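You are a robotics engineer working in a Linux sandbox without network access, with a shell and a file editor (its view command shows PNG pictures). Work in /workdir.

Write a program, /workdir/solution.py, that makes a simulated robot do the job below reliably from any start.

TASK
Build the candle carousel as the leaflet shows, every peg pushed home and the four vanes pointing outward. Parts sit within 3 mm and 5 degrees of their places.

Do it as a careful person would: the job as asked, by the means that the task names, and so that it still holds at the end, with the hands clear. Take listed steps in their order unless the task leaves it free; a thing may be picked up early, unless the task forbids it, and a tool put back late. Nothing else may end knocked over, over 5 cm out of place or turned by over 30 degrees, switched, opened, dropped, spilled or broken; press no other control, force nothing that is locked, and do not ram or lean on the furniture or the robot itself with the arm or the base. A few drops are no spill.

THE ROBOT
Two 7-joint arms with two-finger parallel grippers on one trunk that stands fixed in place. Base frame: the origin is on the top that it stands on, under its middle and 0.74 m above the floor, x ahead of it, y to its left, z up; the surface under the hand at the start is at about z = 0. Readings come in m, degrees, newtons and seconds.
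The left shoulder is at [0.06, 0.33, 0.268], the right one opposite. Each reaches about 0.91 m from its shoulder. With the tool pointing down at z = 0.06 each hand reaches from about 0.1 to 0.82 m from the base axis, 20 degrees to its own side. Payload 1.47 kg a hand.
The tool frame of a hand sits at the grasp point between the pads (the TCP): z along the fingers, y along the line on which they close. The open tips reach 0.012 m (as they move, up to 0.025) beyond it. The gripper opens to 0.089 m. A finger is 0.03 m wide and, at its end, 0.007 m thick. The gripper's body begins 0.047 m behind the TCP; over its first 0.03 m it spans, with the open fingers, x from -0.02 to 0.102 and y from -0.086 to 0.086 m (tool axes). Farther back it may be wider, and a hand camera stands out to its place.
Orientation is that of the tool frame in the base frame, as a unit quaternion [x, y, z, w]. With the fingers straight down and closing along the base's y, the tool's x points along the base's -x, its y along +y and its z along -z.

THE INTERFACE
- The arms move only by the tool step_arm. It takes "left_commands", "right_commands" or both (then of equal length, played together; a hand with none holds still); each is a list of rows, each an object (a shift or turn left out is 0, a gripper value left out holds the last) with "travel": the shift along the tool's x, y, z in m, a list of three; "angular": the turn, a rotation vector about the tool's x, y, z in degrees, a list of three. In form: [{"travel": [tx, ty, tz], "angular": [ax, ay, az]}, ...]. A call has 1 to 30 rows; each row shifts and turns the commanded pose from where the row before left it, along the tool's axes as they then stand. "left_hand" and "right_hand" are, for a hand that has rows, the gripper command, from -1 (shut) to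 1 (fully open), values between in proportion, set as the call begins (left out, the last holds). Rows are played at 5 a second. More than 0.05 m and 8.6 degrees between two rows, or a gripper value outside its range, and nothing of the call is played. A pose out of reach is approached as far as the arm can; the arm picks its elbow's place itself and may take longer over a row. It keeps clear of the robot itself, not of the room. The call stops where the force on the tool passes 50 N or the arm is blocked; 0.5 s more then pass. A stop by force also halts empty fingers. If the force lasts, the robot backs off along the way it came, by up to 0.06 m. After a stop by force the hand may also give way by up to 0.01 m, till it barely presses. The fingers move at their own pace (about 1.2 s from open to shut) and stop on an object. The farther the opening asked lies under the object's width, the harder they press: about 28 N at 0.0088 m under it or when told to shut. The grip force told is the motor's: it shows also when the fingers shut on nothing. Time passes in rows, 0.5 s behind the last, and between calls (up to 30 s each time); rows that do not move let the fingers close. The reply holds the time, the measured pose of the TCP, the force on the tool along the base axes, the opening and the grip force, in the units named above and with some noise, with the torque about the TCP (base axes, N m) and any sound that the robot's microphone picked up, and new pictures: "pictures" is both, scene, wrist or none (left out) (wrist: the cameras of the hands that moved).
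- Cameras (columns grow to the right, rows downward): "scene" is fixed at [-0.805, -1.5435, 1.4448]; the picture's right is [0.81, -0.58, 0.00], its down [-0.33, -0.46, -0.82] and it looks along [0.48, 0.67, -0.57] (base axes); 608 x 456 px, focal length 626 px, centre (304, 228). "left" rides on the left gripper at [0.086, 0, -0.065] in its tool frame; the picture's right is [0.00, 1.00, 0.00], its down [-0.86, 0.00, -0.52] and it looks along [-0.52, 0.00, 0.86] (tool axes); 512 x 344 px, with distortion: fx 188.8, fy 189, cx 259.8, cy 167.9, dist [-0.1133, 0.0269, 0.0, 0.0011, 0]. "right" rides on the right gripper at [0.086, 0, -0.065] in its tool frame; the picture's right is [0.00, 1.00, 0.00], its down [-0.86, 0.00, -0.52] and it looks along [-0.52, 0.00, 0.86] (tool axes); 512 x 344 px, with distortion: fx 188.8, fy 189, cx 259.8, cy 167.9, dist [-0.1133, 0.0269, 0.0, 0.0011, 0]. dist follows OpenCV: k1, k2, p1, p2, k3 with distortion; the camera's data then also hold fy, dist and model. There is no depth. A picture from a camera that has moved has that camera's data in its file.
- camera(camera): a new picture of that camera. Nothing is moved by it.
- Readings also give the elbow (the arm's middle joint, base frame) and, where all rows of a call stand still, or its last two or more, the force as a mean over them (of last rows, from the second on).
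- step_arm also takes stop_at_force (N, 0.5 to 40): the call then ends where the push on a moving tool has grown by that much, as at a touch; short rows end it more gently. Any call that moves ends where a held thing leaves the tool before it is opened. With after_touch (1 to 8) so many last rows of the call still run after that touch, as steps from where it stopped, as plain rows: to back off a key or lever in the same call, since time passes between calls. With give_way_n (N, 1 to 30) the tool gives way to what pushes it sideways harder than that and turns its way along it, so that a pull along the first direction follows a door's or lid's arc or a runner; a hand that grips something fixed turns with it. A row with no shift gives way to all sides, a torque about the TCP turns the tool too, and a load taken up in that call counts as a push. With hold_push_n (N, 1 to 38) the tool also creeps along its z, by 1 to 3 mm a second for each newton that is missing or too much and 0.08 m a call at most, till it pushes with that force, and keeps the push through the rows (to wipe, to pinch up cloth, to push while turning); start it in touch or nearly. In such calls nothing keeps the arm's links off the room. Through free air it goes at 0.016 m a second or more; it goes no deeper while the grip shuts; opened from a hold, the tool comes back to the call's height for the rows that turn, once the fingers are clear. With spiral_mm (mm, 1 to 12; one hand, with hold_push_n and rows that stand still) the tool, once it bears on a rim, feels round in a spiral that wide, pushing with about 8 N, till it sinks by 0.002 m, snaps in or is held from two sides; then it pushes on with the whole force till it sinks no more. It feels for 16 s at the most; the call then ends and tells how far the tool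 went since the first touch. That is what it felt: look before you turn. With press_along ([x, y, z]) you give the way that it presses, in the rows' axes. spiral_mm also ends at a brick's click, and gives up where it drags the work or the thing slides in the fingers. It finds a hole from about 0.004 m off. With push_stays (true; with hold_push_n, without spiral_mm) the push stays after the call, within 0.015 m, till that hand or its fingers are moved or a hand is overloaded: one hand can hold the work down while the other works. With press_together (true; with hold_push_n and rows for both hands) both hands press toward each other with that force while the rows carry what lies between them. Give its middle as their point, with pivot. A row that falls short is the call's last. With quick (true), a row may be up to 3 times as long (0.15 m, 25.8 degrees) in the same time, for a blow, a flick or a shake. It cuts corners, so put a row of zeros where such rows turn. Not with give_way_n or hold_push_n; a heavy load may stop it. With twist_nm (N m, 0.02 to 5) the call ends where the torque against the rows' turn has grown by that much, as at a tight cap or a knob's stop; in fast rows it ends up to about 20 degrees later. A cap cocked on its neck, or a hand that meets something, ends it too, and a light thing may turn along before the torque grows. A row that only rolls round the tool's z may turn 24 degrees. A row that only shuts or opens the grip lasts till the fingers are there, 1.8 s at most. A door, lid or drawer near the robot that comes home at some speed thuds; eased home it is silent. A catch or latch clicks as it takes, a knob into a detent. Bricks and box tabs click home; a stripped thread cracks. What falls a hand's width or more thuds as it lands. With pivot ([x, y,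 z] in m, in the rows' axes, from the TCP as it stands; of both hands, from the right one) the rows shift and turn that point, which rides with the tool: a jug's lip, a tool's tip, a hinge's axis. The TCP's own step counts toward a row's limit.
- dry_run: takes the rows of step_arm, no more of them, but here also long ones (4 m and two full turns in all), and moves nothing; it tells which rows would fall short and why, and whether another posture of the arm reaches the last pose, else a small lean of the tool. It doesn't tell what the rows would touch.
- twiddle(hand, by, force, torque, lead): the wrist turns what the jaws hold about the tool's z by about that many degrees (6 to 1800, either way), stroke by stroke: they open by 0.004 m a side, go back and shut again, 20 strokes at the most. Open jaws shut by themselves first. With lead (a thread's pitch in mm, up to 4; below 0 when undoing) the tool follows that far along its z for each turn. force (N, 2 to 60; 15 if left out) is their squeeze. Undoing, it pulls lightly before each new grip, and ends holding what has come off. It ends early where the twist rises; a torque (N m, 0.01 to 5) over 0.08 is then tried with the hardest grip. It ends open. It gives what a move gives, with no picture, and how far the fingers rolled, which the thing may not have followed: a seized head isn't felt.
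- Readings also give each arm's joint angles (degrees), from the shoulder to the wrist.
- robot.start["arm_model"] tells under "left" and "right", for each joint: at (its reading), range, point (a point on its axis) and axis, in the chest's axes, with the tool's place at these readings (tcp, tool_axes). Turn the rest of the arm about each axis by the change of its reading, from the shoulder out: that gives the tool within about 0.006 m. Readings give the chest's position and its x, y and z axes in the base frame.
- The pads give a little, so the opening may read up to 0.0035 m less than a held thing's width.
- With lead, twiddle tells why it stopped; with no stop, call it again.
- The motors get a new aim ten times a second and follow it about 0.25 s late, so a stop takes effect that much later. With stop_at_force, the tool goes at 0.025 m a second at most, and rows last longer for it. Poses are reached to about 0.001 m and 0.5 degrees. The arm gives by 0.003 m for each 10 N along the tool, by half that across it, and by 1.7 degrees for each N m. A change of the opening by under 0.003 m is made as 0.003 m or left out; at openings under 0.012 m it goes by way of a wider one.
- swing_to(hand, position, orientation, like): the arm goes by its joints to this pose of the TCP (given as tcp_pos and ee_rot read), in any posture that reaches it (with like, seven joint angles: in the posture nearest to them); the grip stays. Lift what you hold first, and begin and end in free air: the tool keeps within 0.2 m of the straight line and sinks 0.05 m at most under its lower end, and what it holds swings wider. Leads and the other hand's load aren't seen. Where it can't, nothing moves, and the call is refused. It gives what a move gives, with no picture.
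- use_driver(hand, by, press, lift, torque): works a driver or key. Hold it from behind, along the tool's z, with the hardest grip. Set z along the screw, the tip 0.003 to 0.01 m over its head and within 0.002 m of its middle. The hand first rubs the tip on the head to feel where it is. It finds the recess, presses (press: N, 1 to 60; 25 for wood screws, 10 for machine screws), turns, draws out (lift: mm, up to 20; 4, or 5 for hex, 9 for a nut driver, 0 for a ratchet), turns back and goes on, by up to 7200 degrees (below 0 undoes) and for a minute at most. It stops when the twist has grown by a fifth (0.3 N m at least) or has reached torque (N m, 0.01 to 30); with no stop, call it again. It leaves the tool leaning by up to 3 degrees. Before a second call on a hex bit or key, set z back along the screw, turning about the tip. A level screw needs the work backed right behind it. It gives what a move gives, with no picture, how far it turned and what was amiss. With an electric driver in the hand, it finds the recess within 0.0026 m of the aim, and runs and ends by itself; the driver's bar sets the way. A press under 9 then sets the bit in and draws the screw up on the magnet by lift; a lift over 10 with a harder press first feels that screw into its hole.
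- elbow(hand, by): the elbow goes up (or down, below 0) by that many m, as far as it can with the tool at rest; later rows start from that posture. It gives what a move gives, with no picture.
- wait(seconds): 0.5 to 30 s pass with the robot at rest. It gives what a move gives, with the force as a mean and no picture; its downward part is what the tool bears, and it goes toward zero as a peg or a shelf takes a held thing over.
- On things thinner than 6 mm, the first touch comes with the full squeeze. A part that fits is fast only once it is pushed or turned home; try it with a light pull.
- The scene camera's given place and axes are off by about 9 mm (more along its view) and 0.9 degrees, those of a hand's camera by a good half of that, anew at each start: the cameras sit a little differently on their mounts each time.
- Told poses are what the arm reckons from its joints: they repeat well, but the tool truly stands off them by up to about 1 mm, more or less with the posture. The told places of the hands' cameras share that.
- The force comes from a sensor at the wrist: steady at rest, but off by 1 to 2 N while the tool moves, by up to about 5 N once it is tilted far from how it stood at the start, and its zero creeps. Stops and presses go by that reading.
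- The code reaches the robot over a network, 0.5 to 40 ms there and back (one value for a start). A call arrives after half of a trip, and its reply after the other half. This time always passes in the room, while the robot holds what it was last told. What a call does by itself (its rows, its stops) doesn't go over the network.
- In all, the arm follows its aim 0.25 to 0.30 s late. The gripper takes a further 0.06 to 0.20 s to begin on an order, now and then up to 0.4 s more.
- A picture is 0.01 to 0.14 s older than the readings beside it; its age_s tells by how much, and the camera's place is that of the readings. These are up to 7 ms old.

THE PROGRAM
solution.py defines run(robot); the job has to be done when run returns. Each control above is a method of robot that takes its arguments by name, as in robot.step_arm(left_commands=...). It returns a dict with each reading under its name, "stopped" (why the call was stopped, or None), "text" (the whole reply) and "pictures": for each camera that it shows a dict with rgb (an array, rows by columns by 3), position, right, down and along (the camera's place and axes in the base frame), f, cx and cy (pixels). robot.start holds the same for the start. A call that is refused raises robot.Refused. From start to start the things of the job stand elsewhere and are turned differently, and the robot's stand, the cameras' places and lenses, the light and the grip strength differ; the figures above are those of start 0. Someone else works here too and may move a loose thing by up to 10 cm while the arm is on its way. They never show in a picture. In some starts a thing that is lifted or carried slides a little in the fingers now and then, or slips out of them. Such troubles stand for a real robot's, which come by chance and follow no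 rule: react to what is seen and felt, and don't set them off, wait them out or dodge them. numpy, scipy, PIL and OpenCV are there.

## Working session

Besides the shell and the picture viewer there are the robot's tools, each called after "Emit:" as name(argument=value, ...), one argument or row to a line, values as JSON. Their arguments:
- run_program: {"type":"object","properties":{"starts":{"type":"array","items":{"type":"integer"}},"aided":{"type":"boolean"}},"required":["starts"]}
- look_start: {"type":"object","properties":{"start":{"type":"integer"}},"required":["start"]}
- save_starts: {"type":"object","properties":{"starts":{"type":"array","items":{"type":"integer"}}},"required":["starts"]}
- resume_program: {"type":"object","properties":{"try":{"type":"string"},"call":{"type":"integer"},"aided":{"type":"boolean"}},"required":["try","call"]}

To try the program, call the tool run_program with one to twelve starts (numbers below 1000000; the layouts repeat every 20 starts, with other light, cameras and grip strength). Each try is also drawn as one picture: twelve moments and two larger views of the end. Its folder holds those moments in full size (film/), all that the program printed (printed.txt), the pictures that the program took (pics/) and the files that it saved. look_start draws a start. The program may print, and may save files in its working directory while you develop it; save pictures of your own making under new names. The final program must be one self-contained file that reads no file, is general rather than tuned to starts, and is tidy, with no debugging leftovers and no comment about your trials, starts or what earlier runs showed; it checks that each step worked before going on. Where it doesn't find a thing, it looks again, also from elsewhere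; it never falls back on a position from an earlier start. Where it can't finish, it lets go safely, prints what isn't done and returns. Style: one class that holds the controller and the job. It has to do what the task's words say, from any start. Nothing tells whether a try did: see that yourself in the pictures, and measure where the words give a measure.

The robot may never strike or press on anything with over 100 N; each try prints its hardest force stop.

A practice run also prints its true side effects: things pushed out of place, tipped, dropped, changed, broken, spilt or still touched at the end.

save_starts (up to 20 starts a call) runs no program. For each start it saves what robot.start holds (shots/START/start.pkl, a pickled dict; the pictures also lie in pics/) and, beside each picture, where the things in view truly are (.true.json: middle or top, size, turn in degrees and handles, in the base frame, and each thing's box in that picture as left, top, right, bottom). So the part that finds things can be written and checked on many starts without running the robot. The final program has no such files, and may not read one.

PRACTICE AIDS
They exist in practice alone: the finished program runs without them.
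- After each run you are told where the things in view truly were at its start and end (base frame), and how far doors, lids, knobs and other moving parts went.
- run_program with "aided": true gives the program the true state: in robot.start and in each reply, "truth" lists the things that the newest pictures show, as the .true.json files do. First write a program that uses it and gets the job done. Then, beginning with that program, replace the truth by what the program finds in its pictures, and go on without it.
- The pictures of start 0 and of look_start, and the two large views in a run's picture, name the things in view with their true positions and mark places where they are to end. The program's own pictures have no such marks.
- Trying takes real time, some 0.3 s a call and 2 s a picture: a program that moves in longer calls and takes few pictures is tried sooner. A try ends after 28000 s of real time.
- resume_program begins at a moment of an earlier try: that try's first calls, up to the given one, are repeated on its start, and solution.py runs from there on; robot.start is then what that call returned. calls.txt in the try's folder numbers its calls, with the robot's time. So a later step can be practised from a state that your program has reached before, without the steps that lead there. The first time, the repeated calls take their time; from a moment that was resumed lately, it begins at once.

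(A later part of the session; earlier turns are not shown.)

```bash
cd /workdir && cat src/a_head.py src/b_model.py src/c_parts.py
```

```text
"""Builds the candle carousel with the two hand cameras and the wrist force sensors.

Every part is a small model of convex solids.  A model is found in the pictures by colour and
then fitted to their edges; the same fit calibrates the cameras and measures how a part sits
in the fingers.  Lengths are in millimetres, angles in degrees, poses are 4 x 4 matrices.
"""
import contextlib
import functools
import heapq
import itertools
from types import SimpleNamespace as Record

import cv2
import numpy as np
from scipy import ndimage
from scipy.spatial import ConvexHull
from scipy.spatial.transform import Rotation


# ------------------------------------------------------------------ poses

X, Y, Z = np.eye(3)


def shift(x=0.0, y=0.0, z=0.0):
    pose = np.eye(4)
    pose[:3, 3] = x, y, z
    return pose


def turn(axis, degrees):
    """Rotation about 'x', 'y', 'z' or about a unit vector."""
    if isinstance(axis, str):
        axis = np.eye(3)["xyz".index(axis)]
    pose = np.eye(4)
    pose[:3, :3] = cv2.Rodrigues(np.radians(degrees) * np.asarray(axis, float))[0]
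    return pose


def turns(axis, *angles):
    return [turn(axis, angle) for angle in angles]


def from_twist(twist):
    """Pose from a shift and a rotation vector."""
    pose = turn(twist[3:], 1.0)
    pose[:3, 3] = twist[:3]
    return pose


def to_twist(pose):
    return np.r_[pose[:3, 3], Rotation.from_matrix(pose[:3, :3]).as_rotvec(degrees=True)]


def inverse(pose):
    result = np.eye(4)
    result[:3, :3] = pose[:3, :3].T
    result[:3, 3] = -pose[:3, :3].T @ pose[:3, 3]
    return result


def rigid(pose):
    """The nearest pose whose axes are square to each other."""
    left, _, right = np.linalg.svd(pose[:3, :3])
    result = shift(*pose[:3, 3])
    result[:3, :3] = left @ right
    return result


def apart(a, b):
    """Distance and angle between two poses."""
    return np.linalg.norm(to_twist(inverse(a) @ b).reshape(2, 3), axis=1)


def carry(pose, points):
    return np.asarray(points, float) @ pose[:3, :3].T + pose[:3, 3]


def unit(vectors):
    return vectors / np.maximum(np.linalg.norm(vectors, axis=-1, keepdims=True), 1e-9)


def heading(vector):
    return np.degrees(np.arctan2(vector[1], vector[0]))


def wrap(angle, period=360.0):
    return (angle + period / 2) % period - period / 2


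def footprint(pose):
    """A pose's place and heading on the table."""
    return shift(*pose[:2, 3]) @ turn("z", heading(pose[:3, 0]))


def lean(pose):
    """Angle between a pose's z axis and the vertical."""
    return np.degrees(np.arccos(np.clip(pose[2, 2], -1, 1)))


# ------------------------------------------------------------------ models

UNKNOWN, TABLE, FELT, WOOD, BROWN, GREEN, RED, BRASS, WAX, HOLE, STEEL, HAND = range(12)
SPACING = 1.5


def turned(profile, stuff, at=(0, 0)):
    """Cones about an upright axis through the (radius, height) pairs of a profile."""
    return [Record(cone=(*at, z0, z1, r0, r1), stuff=stuff)
            for (r0, z0), (r1, z1) in zip(profile, profile[1:]) if z1 > z0]


def disc(radius, low, high, stuff, at=(0, 0)):
    return turned([(radius, low), (radius, high)], stuff, at)


def block(xs, ys, zs, stuff):
    return [Record(corners=np.array(list(itertools.product(xs, ys, zs)), float), stuff=stuff)]


def round_hole(radius, z, at=(0, 0)):
    return disc(radius, z - 0.03, z + 0.03, HOLE, at)


def square_hole(half, z, at):
    return block((at[0] - half, at[0] + half), (at[1] - half, at[1] + half), (z - 0.03, z + 0.03), HOLE)


def faces_and_edges(corners):
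    hull = ConvexHull(corners)
    edges = {tuple(sorted(np.delete(face, k)))
             for i, face in enumerate(hull.simplices) for k, j in enumerate(hull.neighbors[i])
             if hull.equations[i, :3] @ hull.equations[j, :3] < 0.9999}
    return np.unique(hull.equations.round(6), axis=0), sorted(edges)


def model(*groups):
    """Joins solids into a model with samples along all lines that can show as edges."""
    solids = [solid for group in groups for solid in group]
    cones = [solid for solid in solids if hasattr(solid, "cone")]
    flats = [solid for solid in solids if hasattr(solid, "corners")]
    points, tangents, flanks, planes, balls, rims = [], [], [], [], [], set()

    def stations(length):
        count = max(1, round(length / SPACING))
        return (np.arange(count) + 0.5) / count

    for solid in cones:
        x, y, z0, z1, r0, r1 = solid.cone
        balls.append([x, y, (z0 + z1) / 2, np.hypot(max(r0, r1), (z1 - z0) / 2)])
        thin = int(z1 - z0 < 0.1)
        for radius, z in ((r0, z0), (r1, z1))[thin:]:
            if radius > 1 and (x, y, radius, z) not in rims:
                rims.add((x, y, radius, z))
                angle = 2 * np.pi * stations(2 * np.pi * radius)
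                cos, sin = np.cos(angle), np.sin(angle)
                points.append(np.c_[x + radius * cos, y + radius * sin, z + 0 * cos])
                tangents.append(np.c_[-sin, cos, 0 * cos])
        if not thin:
            flanks += [(x, y, z0 + s * (z1 - z0), r0 + s * (r1 - r0), (r1 - r0) / (z1 - z0))
                       for s in stations(z1 - z0)]
    for solid in flats:
        faces, edges = faces_and_edges(solid.corners)
        planes.append(faces)
        middle = solid.corners.mean(0)
        balls.append([*middle, np.linalg.norm(solid.corners - middle, axis=1).max()])
        for a, b in (solid.corners[list(edge)] for edge in edges):
            if np.linalg.norm(b - a) > 1:
                along = stations(np.linalg.norm(b - a))[:, None]
                points.append(a + along * (b - a))
                tangents.append(unit(b - a) + 0 * along)
    points = np.vstack(points)
    middle = (points.min(0) + points.max(0)) / 2
    return Record(cones=[solid.cone for solid in cones], planes=planes, balls=np.array(balls),
                  stuff=[solid.stuff for solid in cones + flats], points=points,
                  tangents=np.vstack(tangents), flanks=np.array(flanks).reshape(-1, 5), middle=middle,
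                  half=points.max(0) - middle, radius=np.linalg.norm(points - middle, axis=1).max() + 2)


def hit_cone(cone, eye, rays):
    """Depths at which rays enter a cone, and the normals there."""
    x, y, z0, z1, r0, r1 = cone
    slope = (r1 - r0) / (z1 - z0)
    ex, ey, radius = eye[0] - x, eye[1] - y, r0 + slope * (eye[2] - z0)
    a = rays[:, 0] ** 2 + rays[:, 1] ** 2 - (slope * rays[:, 2]) ** 2
    b = ex * rays[:, 0] + ey * rays[:, 1] - slope * radius * rays[:, 2]
    with np.errstate(all="ignore"):
        side = (-b - np.sqrt(b * b - a * (ex * ex + ey * ey - radius * radius))) / a
        height = eye[2] + side * rays[:, 2]
        side = np.where((height >= z0) & (height <= z1) & (side > 0), side, np.inf)
        down = rays[:, 2] < 0
        cap = (np.where(down, z1, z0) - eye[2]) / rays[:, 2]
        on_cap = np.hypot(ex + cap * rays[:, 0], ey + cap * rays[:, 1]) <= np.where(down, r1, r0)
        cap = np.where(on_cap & (cap > 0), cap, np.inf)
    depth = np.minimum(side, cap)
    reach = np.where(np.isfinite(depth), depth, 0)[:, None]
    normal = unit(np.c_[unit([ex, ey] + reach * rays[:, :2]), np.full(len(rays), -slope)])
    normal[cap < side] = np.outer(np.where(down, 1, -1), [0, 0, 1])[cap < side]
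    return depth, normal


def hit_planes(planes, eye, rays):
    """Depths at which rays enter a convex solid with flat faces, and the normals there."""
    rate = rays @ planes[:, :3].T
    rate[np.abs(rate) < 1e-12] = 1e-12
    depth = -(planes[:, :3] @ eye + planes[:, 3]) / rate
    entry = np.where(rate < 0, depth, -np.inf)
    near, far = entry.max(1), np.where(rate > 0, depth, np.inf).min(1)
    return np.where((near <= far) & (near > 0), near, np.inf), planes[entry.argmax(1), :3]


def cast(placed, rays):
    """What rays from a camera meet first; placed holds (model, pose in the camera's frame)."""
    hit = Record(depth=np.full(len(rays), np.inf), owner=np.full(len(rays), -1),
                 stuff=np.full(len(rays), UNKNOWN), normal=np.zeros((len(rays), 3)))

    def through(ball, radius, directions):
        return np.flatnonzero(directions @ ball > np.sqrt(ball @ ball - radius ** 2)
                              if ball @ ball > radius ** 2 else np.ones(len(directions), bool))

    for owner, (shape, pose) in enumerate(placed):
        close = through(carry(pose, shape.middle), shape.radius, rays)
        if not len(close):
            continue
        eye, local = inverse(pose)[:3, 3], rays[close] @ pose[:3, :3]
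        for k, solid in enumerate(shape.cones + shape.planes):
            some = through(shape.balls[k, :3] - eye, shape.balls[k, 3], local)
            if len(some):
                depth, normal = (hit_cone if k < len(shape.cones) else hit_planes)(solid, eye, local[some])
                first = depth < hit.depth[close[some]]
                index = close[some[first]]
                hit.depth[index], hit.owner[index], hit.stuff[index] = depth[first], owner, shape.stuff[k]
                hit.normal[index] = normal[first] @ pose[:3, :3].T
    return hit


def outline(shape, eye):
    """Edge samples of a model with the outlines that its cones show to an eye."""
    x, y, z, radius, slope = shape.flanks.T
    away = np.hypot(eye[0] - x, eye[1] - y)
    cos = (radius + slope * (eye[2] - z)) / np.maximum(away, 1e-6)
    seen = np.abs(cos) < 1
    points, tangents = [shape.points], [shape.tangents]
    for side in (-1, 1):
        angle = np.arctan2(eye[1] - y, eye[0] - x) + side * np.arccos(np.clip(cos, -1, 1))
        points.append(np.c_[x + radius * np.cos(angle), y + radius * np.sin(angle), z][seen])
        tangents.append(unit(np.c_[slope * np.cos(angle), slope * np.sin(angle), 1 + 0 * z])[seen])
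    return np.vstack(points), np.vstack(tangents)




def clearance(shape, pose, points, limit=30.0):
    """Distances, up to a limit, from points to a model; below zero inside it.  Holes count as filled."""
    local = carry(inverse(pose), points)
    result = np.full(len(local), limit)
    close = np.flatnonzero((np.abs(local - shape.middle) < shape.half + limit).all(1))
    if len(close):
        local = local[close]
        gaps = [result[close]] + [(local @ faces[:, :3].T + faces[:, 3]).max(1) for faces in shape.planes]
        if shape.cones:
            x, y, z0, z1, r0, r1 = np.array(shape.cones).T[..., None]
            z = local[:, 2]
            aside = np.hypot(local[:, 0] - x, local[:, 1] - y) - r0 - (r1 - r0) * np.clip((z - z0) / (z1 - z0), 0, 1)
            beyond = np.maximum(z0 - z, z - z1)
            gaps.append(np.where((aside > 0) & (beyond > 0), np.hypot(aside, beyond), np.maximum(aside, beyond)).min(0))
        result[close] = np.min(gaps, axis=0)
    return result


def skin(shape, eyes, count):
    """Points of a model's surface as seen from several eyes, with their normals and stuffs."""
    random, found = np.random.default_rng(0), []
    for eye in eyes:
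        aims = random.uniform(shape.points.min(0), shape.points.max(0), (4 * count, 3))
        rays = unit(aims - eye)
        hit = cast([(shape, shift(*-eye))], rays)
        met = hit.owner == 0
        found.append(np.c_[eye + hit.depth[met, None] * rays[met], hit.normal[met], hit.stuff[met]])
    found = random.permutation(np.vstack(found))[:count]
    return found[:, :3], found[:, 3:6], found[:, 6].astype(int)
# ------------------------------------------------------------------ the kit

SOCKETS = [(-50, 0), (50, 0)]
CUPS = [(x, y) for x in (-43.8, 43.8) for y in (-52.1, 52.1)]
VANE_RACK = [(-75 + 60 * k, -185.1) for k in range(4)]
CANDLE_RACK = [(-60, 140 + 45 * k) for k in range(4)]
PILLAR_RACK = [(25, 215), (25, 270)]
SPINDLE_RACK = (30, 140)
FELT_LEVEL, BASE_LEVEL = 12.0, 16.0

BOARD = model(
    block((-150, 150), (-330, 330), (0, 11.95), WOOD), block((-142.5, 142.5), (-322.5, 322.5), (11.9, 12), FELT),
    block((-95.2, 125.3), (-209.2, -171.2), (12, 27.5), WOOD), *[square_hole(3.5, 27.5, at) for at in VANE_RACK],
    block((-75.1, -45.1), (120.2, 295.3), (12, 24), WOOD), *[round_hole(7.3, 24, at) for at in CANDLE_RACK],
    block((10, 40), (195.3, 290.3), (12, 27), WOOD), *[round_hole(4.3, 27, at) for at in PILLAR_RACK],
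    disc(20, 12, 27.2, WOOD, SPINDLE_RACK), round_hole(2.8, 27.2, SPINDLE_RACK))
BASE = model(
    turned([(86, 2.5), (86, 10), (82, 16.1)], BROWN), disc(9, 16.1, 28, BRASS), round_hole(2.7, 28),
    *[disc(12, 16.1, 31, GREEN, at) + round_hole(4.1, 31, at) for at in SOCKETS],
    *[turned([(14.2, 16.1), (14.2, 19.7), (10.1, 19.7), (10.1, 30.6)], BRASS, at) + round_hole(7.1, 30.6, at)
      for at in CUPS])
SPINDLE = model(
    turned([(1.2, 0), (2, 1.5), (2, 16)], STEEL), disc(28.8, 16, 21, WOOD),
    turned([(3.9, 21), (3.9, 154.8), (2.3, 154.8), (2.3, 178.5), (1.2, 180)], BRASS),
    *[turned([(8.1, 26), (0.6, 60.3)], GREEN, carry(turn("z", angle), (19, 0, 0))[:2]) for angle in (30, 150, 270)])
PILLAR_HALF = [(2.8, 0), (3.9, 1.5), (3.9, 14), (8, 14), (8, 25.3), (5.6, 29.5), (7.7, 33), (5.8, 37), (7.5, 55)]
PILLAR = model(turned(PILLAR_HALF + [(7.9, 69)] + [(r, 138 - z) for r, z in PILLAR_HALF[::-1]], WOOD))
YOKE = model(block((-64, 64), (-12, 12), (0, 16), GREEN),
             *[round_hole(4.2, z, (x, 0)) for x in (-50, 0, 50) for z in (0, 16)])
CANDLE = model(turned([(6.0, 0), (7.08, 1.1), (7.08, 66.8), (1.0, 75)], WAX))
HUB = model(disc(28.7, 0, 20, RED), round_hole(2.4, 0), round_hole(2.4, 20),
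            *[square_hole(3.5, 20, at) for at in ((18, 0), (0, 18), (-18, 0), (0, -18))])
BLADE_HALF = [(29, 7.85), (79.5, 22.4), (85.0, 20.7), (89.4, 9.6), (91.4, 0)]
BLADE_FRAME = shift(z=5.7) @ turn("x", 27)
BLADE = carry(BLADE_FRAME, [(x, side * y, z) for x, y in BLADE_HALF for side in (-1, 1) for z in (-0.7, 0.7)])
VANE = model(block((-5.9, 29), (-5.9, 5.9), (0, 11.3), WOOD), block((-3.4, 3.4), (-3.4, 3.4), (-14, 0), WOOD),
             [Record(corners=np.unique(BLADE, axis=0), stuff=WOOD)])


# ------------------------------------------------------------------ the robot and its surroundings

DOWN = np.diag([-1.0, 1.0, -1.0, 1.0])
MOUNT = shift(86, 0, -65) @ turn("y", -31.13) @ turn("z", 90)
MOUNT_SPREAD = (5, 5, 12, 0.7, 0.7, 0.7)
ARM_SPREAD = (0.5, 0.5, 0.5, 0.1, 0.1, 0.1)
WIDE_OPEN = 89.0

# Boxes round a finger (from its tip) and round the rest of the hand, each with the pitch of its test points.
FINGER_BOXES = [((-15.5, 15.5), (0, 8), (-18, 0), 3), ((-15.5, 15.5), (0, 14), (-48, -18), 5),
                ((-19, 19), (3, 25), (-62, -36), 8), ((-19, 19), (15, 42), (-80, -46), 8)]
BODY_BOXES = [((-25, 25), (-52, 52), (-64, -47), 9), ((-38, 38), (-54, 54), (-150, -64), 13),
              ((70, 104), (-15, 15), (-90, -47), 9), ((35, 95), (-15, 15), (-125, -75), 15),
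              ((-55, -35), (-18, 18), (-120, -85), 15), ((-48, 48), (-48, 48), (-290, -150), 24)]
FINGER = model(*[block(*box[:3], HAND) for box in FINGER_BOXES])
BODY = model(*[block(*box[:3], HAND) for box in BODY_BOXES])
PALM = model(block((-38, 38), (-60, 60), (-120, -47), HAND))


def leaning(xs, ys, low, top, slope):
    """A block whose top is shifted along x."""
    return [Record(stuff=UNKNOWN, corners=np.array(
        [(x + slope * (z - low), y, z) for x, y, z in itertools.product(xs, ys, (low, top))], float))]


# The table, the mast and the arms' feet; and, in the board's frame, the room left for what stands behind it.
STAND = model(block((-150, 900), (-700, 700), (-40, 0), UNKNOWN), disc(55, 0, 75, UNKNOWN),
              block((-120, 75), (-32, 32), (70, 118), UNKNOWN), leaning((-25, 25), (-25, 25), 110, 800, -0.24),
              disc(66, 0, 300, UNKNOWN, (60, 330)), disc(66, 0, 300, UNKNOWN, (60, -330)))
BEYOND = model(leaning((155, 400), (-450, 80), 0, 275, 0.36), leaning((180, 400), (80, 400), 0, 110, 0.36))


def finger_reach(opening):
    """How far the fingertips stand beyond the TCP."""
    return 25.0 - 13.0 * (max(opening, 0) / WIDE_OPEN) ** 2.3


def finger_poses(opening):
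    tip = shift(0, opening / 2, finger_reach(opening))
    return [tip, turn("z", 180) @ tip]


def hand_solids(opening, body=PALM):
    return [(FINGER, pose) for pose in finger_poses(opening)] + [(body, np.eye(4))]


def shell(boxes):
    """Grids of points on the faces of boxes."""
    points = []
    for *sides, pitch in boxes:
        grid = np.array(list(itertools.product(*[np.linspace(a, b, int(np.ceil((b - a) / pitch)) + 1) for a, b in sides])))
        points.append(grid[(grid[..., None] == np.array(sides)).any((1, 2))])
    return np.vstack(points)


TIP_POINTS, LINK_POINTS = shell(FINGER_BOXES[:2]), shell(FINGER_BOXES[2:])
# The wrist joint stands out from the hand's axis, to whichever side the arm chooses.
WRIST_POINTS = [carry(turn("z", angle), (radius, 0, z)) for angle in range(0, 360, 15)
                for radius, z in ((72, -200), (100, -207), (122, -247), (100, -287))]
BODY_POINTS = np.vstack([shell(BODY_BOXES), WRIST_POINTS])


@functools.lru_cache
def hand_points(opening):
    """Test points on the fingertips, and on the rest of the hand."""
    poses = finger_poses(opening)
    return (np.vstack([carry(pose, TIP_POINTS) for pose in poses]),
            np.vstack([carry(pose, LINK_POINTS) for pose in poses] + [BODY_POINTS]))


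@functools.lru_cache
def hand_corners(opening):
    points = np.vstack(hand_points(opening))
    return points[ConvexHull(points).vertices]


# ------------------------------------------------------------------ kinds of part

def about(height, poses):
    """Turns about a point on the z axis."""
    return [shift(z=height) @ pose @ shift(z=-height) for pose in poses]


def resting(shape, attitude):
    """A model in an attitude with its middle over the origin and its foot on z = 0."""
    x, y, _ = carry(attitude, shape.middle)
    return shift(-x, -y, -carry(attitude, shape.points)[:, 2].min()) @ attitude


def grips(site, closing, width, cost=0.0, depths=(4,), final=(1, -1), handovers=1, skews=(0,)):
    """Grasps of a site from all sides.  The site lies a depth up the pads, at their middle or near a corner.

    A grasp from above with the hand one of the final ways round can set the part into its seat;
    the other grasps are some handovers away from that.  Fingers that come askew right the part as they close.
    """
    closing, found = np.asarray(closing, float), []
    first = unit(np.cross(closing, np.cross(X if abs(closing[2]) > 0.99 else -Z, closing)))
    places = [(depth, 0) for depth in depths] + [(depths[-1], -10), (depths[-1], 10)]
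    for angle, flip, (rank, (depth, aside)), skew in itertools.product(range(0, 360, 15), (1, -1), enumerate(places), skews):
        frame, back = shift(*site), shift(-aside, 0, depth - finger_reach(width))
        along = carry(turn(closing, angle), first)
        frame[:3, :3] = np.c_[np.cross(flip * closing, along), flip * closing, along]
        found.append(Record(pose=frame @ turn("x", skew) @ back, hold=frame @ back, skew=skew, width=width, site=np.array(site),
                            cost=cost + 1.5 * min(rank, 2) + 0.7 * abs(skew),
                            handovers=0 if flip in final and along[2] < -0.2 else handovers))
    return found


def make_kind(name, shape, stuff, attitudes, twins=(), count=1, grasps=(), seats=(), racks=(), folds=1, reversible=False,
              entry=14, hover=12, aside=0, play=(0.3, 0.3, 0.3, 1, 1, 1), cell=3, yaw_step=15, levels=(0, 6, 12, 20, 28),
              spread=(8, 8, 5, 10, 10, 15), centre=None):
    """What is known of a kind of part.

    attitudes: how it can lie; twins: turns that leave it looking much the same; folds, reversible: its symmetry;
    entry: how far over its seat it begins to engage; hover, aside: where the camera sees it and its seat;
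    play: how it can move when seated; centre: of its mass; the rest steers the search for it.
    """
    rests = [resting(shape, attitude) for attitude in attitudes]
    ceiling = min(max(carry(rest, shape.points)[:, 2].max() for rest in rests) + levels[-1] + 2 * cell, 150)
    symmetries = [spin @ flip for spin in turns("z", *np.arange(folds) * 360 / folds)
                  for flip in about(shape.middle[2], turns("x", 0, 180))[:1 + reversible]]
    return Record(name=name, model=shape, stuff=stuff, rests=rests, twins=list(twins),
                  count=count, grasps=grasps, seats=seats, racks=racks, folds=folds, reversible=reversible,
                  symmetries=np.array(symmetries), entry=entry, hover=hover, aside=aside, play=play, cell=cell,
                  yaw_step=yaw_step, levels=levels, spread=spread, ceiling=ceiling, centre=centre or shape.middle,
                  near=np.array(spread) * (0.5, 0.5, 0.16, 0.2, 0.2, 0.33))


ROUND = 24
KINDS = {kind.name: kind for kind in (
    make_kind("board", BOARD, FELT, turns("y", 0), cell=6, yaw_step=3, levels=(0,), spread=(20, 20, 0.01, 0.01, 0.01, 5)),
    make_kind("base", BASE, BROWN, turns("y", 0), turns("z", -8, 8), cell=4, yaw_step=5, levels=(14.5,),
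              spread=(20, 20, 1, 0.5, 0.5, 10)),
    make_kind("spindle", SPINDLE, GREEN, turns("y", 0, 99.6), turns("z", 30, 60, 90), folds=ROUND, entry=12,
              grasps=grips((0, 0, 143), Y, 7.8, depths=(9, 4)) + grips((0, 0, 95), Y, 7.8, 3, depths=(9, 4)),
              seats=[shift(z=16)], racks=[shift(*SPINDLE_RACK, FELT_LEVEL) @ turn("z", -90)], play=(0.4, 0.4, 0.3, 4, 4, 20)),
    make_kind("pillar", PILLAR, WOOD, turns("y", 0, 78, 90), count=2, folds=ROUND, reversible=True, yaw_step=10,
              grasps=grips((0, 0, 108), Y, 16, depths=(15, 4)) + grips((0, 0, 69), Y, 16, 4),
              seats=[shift(*at, 17) for at in SOCKETS], racks=[shift(*at, FELT_LEVEL + 1) for at in PILLAR_RACK]),
    make_kind("yoke", YOKE, GREEN, turns("y", 0, 12, 90) + turns("x", 90), about(8, turns("x", 45, 90)), folds=2, reversible=True,
              yaw_step=10, entry=55, aside=30, seats=[shift(z=141)],
              grasps=grips((0, 0, 8), Y, 24) + grips((44, 0, 8), Y, 24, final=()) + grips((44, 0, 8), Z, 16, final=())),
    make_kind("candle", CANDLE, WAX, turns("y", 0, 75, 90, 105), about(37.5, turns("x", 180)), count=4, folds=ROUND, entry=15,
              grasps=grips((0, 0, 56), Y, 14, depths=(8, 4)) + grips((0, 0, 14), Y, 14, final=()),
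              seats=[shift(*at, 16) for at in CUPS], racks=[shift(*at, FELT_LEVEL) for at in CANDLE_RACK]),
    make_kind("hub", HUB, RED, turns("y", 0, 90), about(10, turns("z", 15, 30, 45, 60, 75) + turns("x", 180)), folds=4, entry=25,
              hover=38, seats=[shift(z=171) @ turn("z", 45)], play=(4, 4, 0.5, 1, 1, 10),
              grasps=[grasp for spin in turns("z", 0, 22.5, 45, 67.5) for grasp in grips((0, 0, 10), spin[:3, 1], 57, depths=(5,))
                      + grips(17 * spin[:3, 0] + 10 * Z, Z, 20, depths=(8,), final=())]),
    make_kind("vane", VANE, WOOD, [pitch @ roll for pitch in turns("y", -12, 0, 12) for roll in turns("x", *range(0, 360, 30))],
              about(5.7, [end @ roll for end in (np.eye(4), shift(x=85.6) @ turn("z", 180)) for roll in turns("x", *range(0, 360, 30))][1:]),
              centre=(28, 0, 5), count=4, entry=14, spread=(8, 8, 5, 20, 20, 15), play=(0.4, 0.4, 0.6, 3, 3, 3),
              seats=[spin @ shift(18, 0, 20) for spin in turns("z", 0, 90, 180, 270)],
              racks=[shift(*at, 28.7) @ turn("z", -90) @ turn("y", 4) for at in VANE_RACK],
              grasps=grips((10, 0, 5.6), Y, 12, depths=(3.5, 1), final=(1,), handovers=2, skews=(0, -14, 14))
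              + grips((20, 0, 5.6), Z, 11.2, depths=(3, 0), final=(), handovers=2)
              + grips(carry(BLADE_FRAME, (70.5, -11, 0)), BLADE_FRAME[:3, 2], 1.6, final=())
              + grips(carry(BLADE_FRAME, (70.5, 11, 0)), BLADE_FRAME[:3, 2], 1.6, final=())
              + grips((0, 0, -8), X, 6.6, 2, final=()) + grips((0, 0, -8), Y, 6.6, 2, final=())))}
ORDER = ("spindle", "pillar", "yoke", "candle", "hub", "vane")
```

```bash
cd /workdir && cat dev/hook.py dev/x5.py dev/ed.py build.py
```

```text
import os,time,pickle,traceback,re
try:
    import threadpoolctl; threadpoolctl.threadpool_limits(1)
except Exception: pass
cv2.setNumThreads(1)
np.set_printoptions(precision=1,suppress=True,linewidth=200,floatmode='fixed')
LOG=open('log.txt','w',buffering=1); G=Record(t=0,truth={},views=[],depth=0,job=None,dry=0)
NAMES={'carousel base':'base','tree spindle':'spindle','turned pillar':'pillar','yoke bar':'yoke','rotor hub':'hub','wooden vane':'vane','carousel candle':'candle','parts board':'board'}
MID=dict(base=(0,0,15.5),spindle=(0,0,90),pillar=(0,0,69),yoke=(0,0,8),hub=(0,0,10),vane=(42.5,0,1.5),candle=(0,0,37.5),board=(0,0,14))
def log(*a): print('%6.1f %5.1f'%(G.t,time.process_time()),' '*G.depth,*a,file=LOG)
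def versus(t,pose=None):
    pose=t.pose if pose is None else pose
    c=carry(pose,MID[t.kind.name]); o=[x for x in G.truth or [] if NAMES.get(x['name'])==t.kind.name]
    s=f"{t.kind.name} {c.round().astype(int)} yaw {heading(pose[:3,0]):.0f} tilt {lean(pose):.1f}"
    if o:
        x=min(o,key=lambda x:np.linalg.norm(np.array(x['centre'])*1000-c)); s+=f" err {c-np.array(x['centre'])*1000} true {x.get('yaw') or 0:.0f}/{x.get('tilt') or 0:.1f}"
    return s+" sc %.2f n %.0f c %.2f"%(getattr(t,'score',-1),getattr(t,'shown',-1),getattr(t,'colour',-1))
def brief(p): 
    return f"{p[:3,3].round().astype(int)} yaw {heading(-p[:3,0]):.0f} tilt {180-lean(p):.0f}"
def snap(t): return dict(kind=t.kind.name,pose=t.pose,held=t.held,home=t.home)
def state(j): return dict(things=[snap(t) for t in j.things],surveyed=getattr(j.things[1],'surveyed',None) if j.things else None,surveys=j.surveys,hands=[dict(mount=h.mount,told_mount=h.told_mount,offset=h.offset,pose=h.pose,opening=h.opening,roll=h.roll,calibrated=h.calibrated,load=h.load and snap(h.load),site=getattr(h,'site',None),gripped=getattr(h,'gripped',None),grasp=h.load and [g is h.grasp for g in h.load.kind.grasps].index(True)) for h in j.hands])
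def unsnap(d):
    t=make_thing(KINDS[d['kind']],d['pose'],d['held']); t.home=d['home']; return t
def restore(j,s):
    j.things=[unsnap(d) for d in s['things']]; j.surveys=s['surveys']
    if j.things: j.things[1].surveyed=s['surveyed']
    for h,d in zip(j.hands,s['hands']):
        h.mount,h.offset,h.calibrated,h.site=d['mount'],d['offset'],d['calibrated'],d['site']; h.told_mount=d.get('told_mount',MOUNT); h.pose=h.told@h.offset; h.gripped=d.get('gripped',d['load'] and d['load']['pose'])
        h.view=Record(lens=(188.8,189,259.8,167.9,-0.1133,0.0269,0,0.0011,0),image=np.zeros((344,512)),camera=h)
        h.tries=0; h.load=d['load'] and unsnap(d['load']); h.grasp=h.load and h.load.kind.grasps[d['grasp']]
class Spy:
    def __init__(s,r): s.r=r; s.start=r.start; s.Refused=r.Refused; s.n=0
    def __getattr__(s,name):
        def call(**kw):
            s.n+=1; rep=getattr(s.r,name)(**kw); G.t=rep.get('t',G.t); G.rep=rep
            if rep.get('truth'): G.truth=rep['truth']
            if name=='dry_run':
                G.dry+=1
                if 'every row' not in rep['text']: log('dry',rep['text'][:230].replace('\n',' '))
            else:
                o=[l for l in rep['text'].split('\n') if not(l.split(':')[0].split('_')[0] in('left','right','t','truth') or 'joints allow' in l or l.startswith('hardest press') or l.startswith(('chest','pictures','the force is')))]
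                if o: log('NOTE',' | '.join(o)[:300])
                if rep.get('stopped') or 'leant on' in rep['text']:
                    log('STOP call',s.n,*[f"{k}={np.round(rep[k],3).tolist()}" for k in rep if any(w in k for w in('tcp_pos','ee_rot','ft_force','moment','joint','elbow','width')) and k.split('_')[0]+'_commands' in kw])
            return rep
        return call
def wrapm(name,before=None,after=None):
    f=getattr(CarouselBuilder,name)
    def g(self,*a,**k):
        if before: before(self,*a,**k)
        G.depth+=1
        try: r=f(self,*a,**k)
        except Exception as e:
            G.depth-=1
            if not getattr(e,'told',0): e.told=1; log('!!',name,repr(e))
            raise
        G.depth-=1
        if after: after(self,r,*a,**k)
        return r
    setattr(CarouselBuilder,name,g)
def after_look(j,v,h):
    p=G.rep['pictures'][h.name]; v.index=len(G.views)
    G.views.append(dict(png=cv2.imencode('.png',np.asarray(p['rgb']),[cv2.IMWRITE_PNG_COMPRESSION,1])[1],tool=v.tool,lens=v.lens,opening=v.opening,hand=j.hands.index(h) if 0 else int(h.side<0),state=state(j),truth=G.truth,call=j.robot.n)); log('look',v.index,h.name,brief(h.pose))
wrapm('look',after=after_look)
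def after_survey(j,r):
    log('mounts',*[to_twist(inverse(h.told_mount)@h.mount) for h in j.hands],'told',*[(h.told_mount-MOUNT)[:3,3] for h in j.hands])
    for t in j.things: log('  ',versus(t),'HOME'*bool(t.home))
wrapm('survey',lambda j:log('survey'),after_survey)
def mark(j,what):
    log('==',what,'call',j.robot.n); G.marks[j.robot.n]=state(j)
G.marks={}
wrapm('pick',lambda j,k:mark(j,'pick '+k.name))
wrapm('deliver',lambda j,h:mark(j,'deliver '+h.name))
wrapm('plan_pick',after=lambda j,r,k:log('plan',r and (r.hand.name,brief(r.pose),'site',r.grasp.site.round().tolist(),'w',r.grasp.width,r.opening,'ho',r.grasp.handovers,'cost %.1f'%r.cost),'dry',G.dry))
wrapm('seat',lambda j,h,p:log('seat',brief(p.pose),'cost %.1f'%p.cost),lambda j,r,h,p:log('seated',versus(j.things[-1])))
wrapm('plan_meeting',after=lambda j,r,g,t:log('meeting',r and (brief(r.pose),brief(r.pose@t.pose),'cost %.1f %.1f'%(r.cost,t.cost))))
wrapm('take',after=lambda j,r,h,t,p,o:log('took w %.1f'%h.opening,'F',h.force))
wrapm('true_rotor',lambda j:mark(j,'true'),lambda j,r:log('truing',r))
wrapm('set_down',lambda j,h:log('set_down'))
def b_load(j,h,v): G.was=h.load.pose
wrapm('sight_load',b_load,lambda j,r,h,v:log('load',versus(G.best,h.pose@h.load.pose),'moved',to_twist(shift(*-carry(G.was,h.site))@h.load.pose@inverse(G.was)@shift(*carry(G.was,h.site)))))
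wrapm('sight_carousel',after=lambda j,r,*a:log('sight',' ; '.join(versus(t) for t in j.things if t.kind.name=='base' or t.home and t.kind.name in('spindle','hub'))))
def b_feed(j,h,goal,*a): G.trace=[]; G.goal=goal; G.f0=h.force; G.tip=np.zeros(3)
def b_settle(j,h,goal,tip=np.zeros(3)): G.tip=tip; G.n0=j.robot.n
def a_settle(j,r,h,goal,*a):
    if G.goal is not None: G.trace.append('[%d:%.1f,%.1f]'%(j.robot.n-G.n0,*carry(turn('z',-heading(G.goal[:3,0])),carry(h.pose,G.tip)-carry(G.goal,G.tip))[:2]))
wrapm('settle',b_settle,a_settle)
def a_feed(j,r,h,goal,*a): log('feed',r,' '.join(G.trace)); G.goal=None
G.goal=None
wrapm('feed',b_feed,a_feed)
_play=CarouselBuilder.play
def play(j,h,poses,rest=1,**k):
    r=_play(j,h,poses,rest,**k)
    if G.goal is not None:
        d=carry(h.pose,G.tip)-carry(G.goal,G.tip); f=h.force-G.f0; R=turn('z',-heading(G.goal[:3,0])); d=carry(R,d); f=carry(R,f)
        if np.abs(f).max()>.9: G.trace.append('(%.1f,%.1f,%.1f|%.1f,%.1f,%.1f)'%(*d,*f))
    elif len(poses) and apart(h.pose,poses[-1])[0]>2: log('residual',apart(h.pose,poses[-1]))
    return r
CarouselBuilder.play=play
_conv=convincing
def convincing(t):
    r=_conv(t); G.best=t
    if t and hasattr(t,'kind') and not t.held and (G.depth<=2 and G.inpick or not r and t.colour>.4): log('seen' if r else 'unconvincing',versus(t))
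    return r
G.inpick=0
wrapm('take',lambda j,*a:setattr(G,'inpick',1),lambda j,*a:setattr(G,'inpick',0))
def run(robot):
    global MOST_SETBACKS
    spy=Spy(robot); j=G.job=CarouselBuilder(spy); env=dict(globals(),j=j,spy=spy)
    try:
        for part in HOOK.split(';'):
            if part.startswith('most='): MOST_SETBACKS=int(part[5:])
            if part.startswith('from='):
                r,n=part[5:].split(':'); restore(j,pickle.load(open(f'/workdir/runs/{r}/views.pkl','rb'))[1][int(n)]); spy.n=int(n)
                sv=j.survey; j.survey=lambda: setattr(j,'survey',sv); rc=j.recover; j.recover=lambda: setattr(j,'recover',rc)
            if part.startswith('exec='): exec(open('/workdir/dev/'+part[5:]).read(),env)
        j.build()
    except SystemExit: pass
    except Exception: traceback.print_exc(file=LOG); print(traceback.format_exc()[-600:])
    finally:
        log('end calls',spy.n,'views',len(G.views)); pickle.dump((G.views,G.marks),open('views.pkl','wb'))
# a wrong swing of the held vane that the camera does not correct
signs=iter([6,-6,9,-4])
_seat=j.seat
def seat(hand,plan):
    s=next(signs); site=carry(hand.gripped,hand.site); log('INJECT',s)
    hand.load.pose=hand.gripped=shift(*site)@turn('y',s*1.0)@shift(*-site)@hand.load.pose
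    tipz=carry(hand.load.pose,(0,0,-14)); true=carry(shift(*site)@turn('y',-s*1.0)@shift(*-site)@hand.load.pose,(0,0,-14))
    hand.load.pose=hand.gripped=shift(*(true-tipz))@hand.load.pose
    j.sight_load=lambda h,v:None
    try: _seat(hand,j.plan_seating(hand,hand.load,hand.grasp))
    finally: del j.sight_load
j.seat=seat
def sub(f,a,b):
    f='/workdir/'+f; s=open(f).read(); assert s.count(a)==1,(s.count(a),f,a); open(f,'w').write(s.replace(a,b))
def between(f,a,b,new):
    f='/workdir/'+f; s=open(f).read(); assert s.count(a)==1,(s.count(a),a); i=s.index(a); j=s.index(b,i+1); open(f,'w').write(s[:i]+new+s[j:])
G='src/g_job.py'
C='src/c_parts.py'; D='src/d_see.py'; F='src/e_find.py'; P='src/f_plan.py'
import glob,sys
s=''.join(open(f).read() for f in sorted(glob.glob('/workdir/src/[a-g]_*.py')))
if len(sys.argv)>1:
    s+=f"\n\nHOOK={sys.argv[1]!r}\nexec(compile(open('/workdir/dev/hook.py').read(),'hook.py','exec'))\n"
open('/workdir/solution.py','w').write(s); compile(s,'solution.py','exec'); print(len(s.split('\n')),'lines')
```

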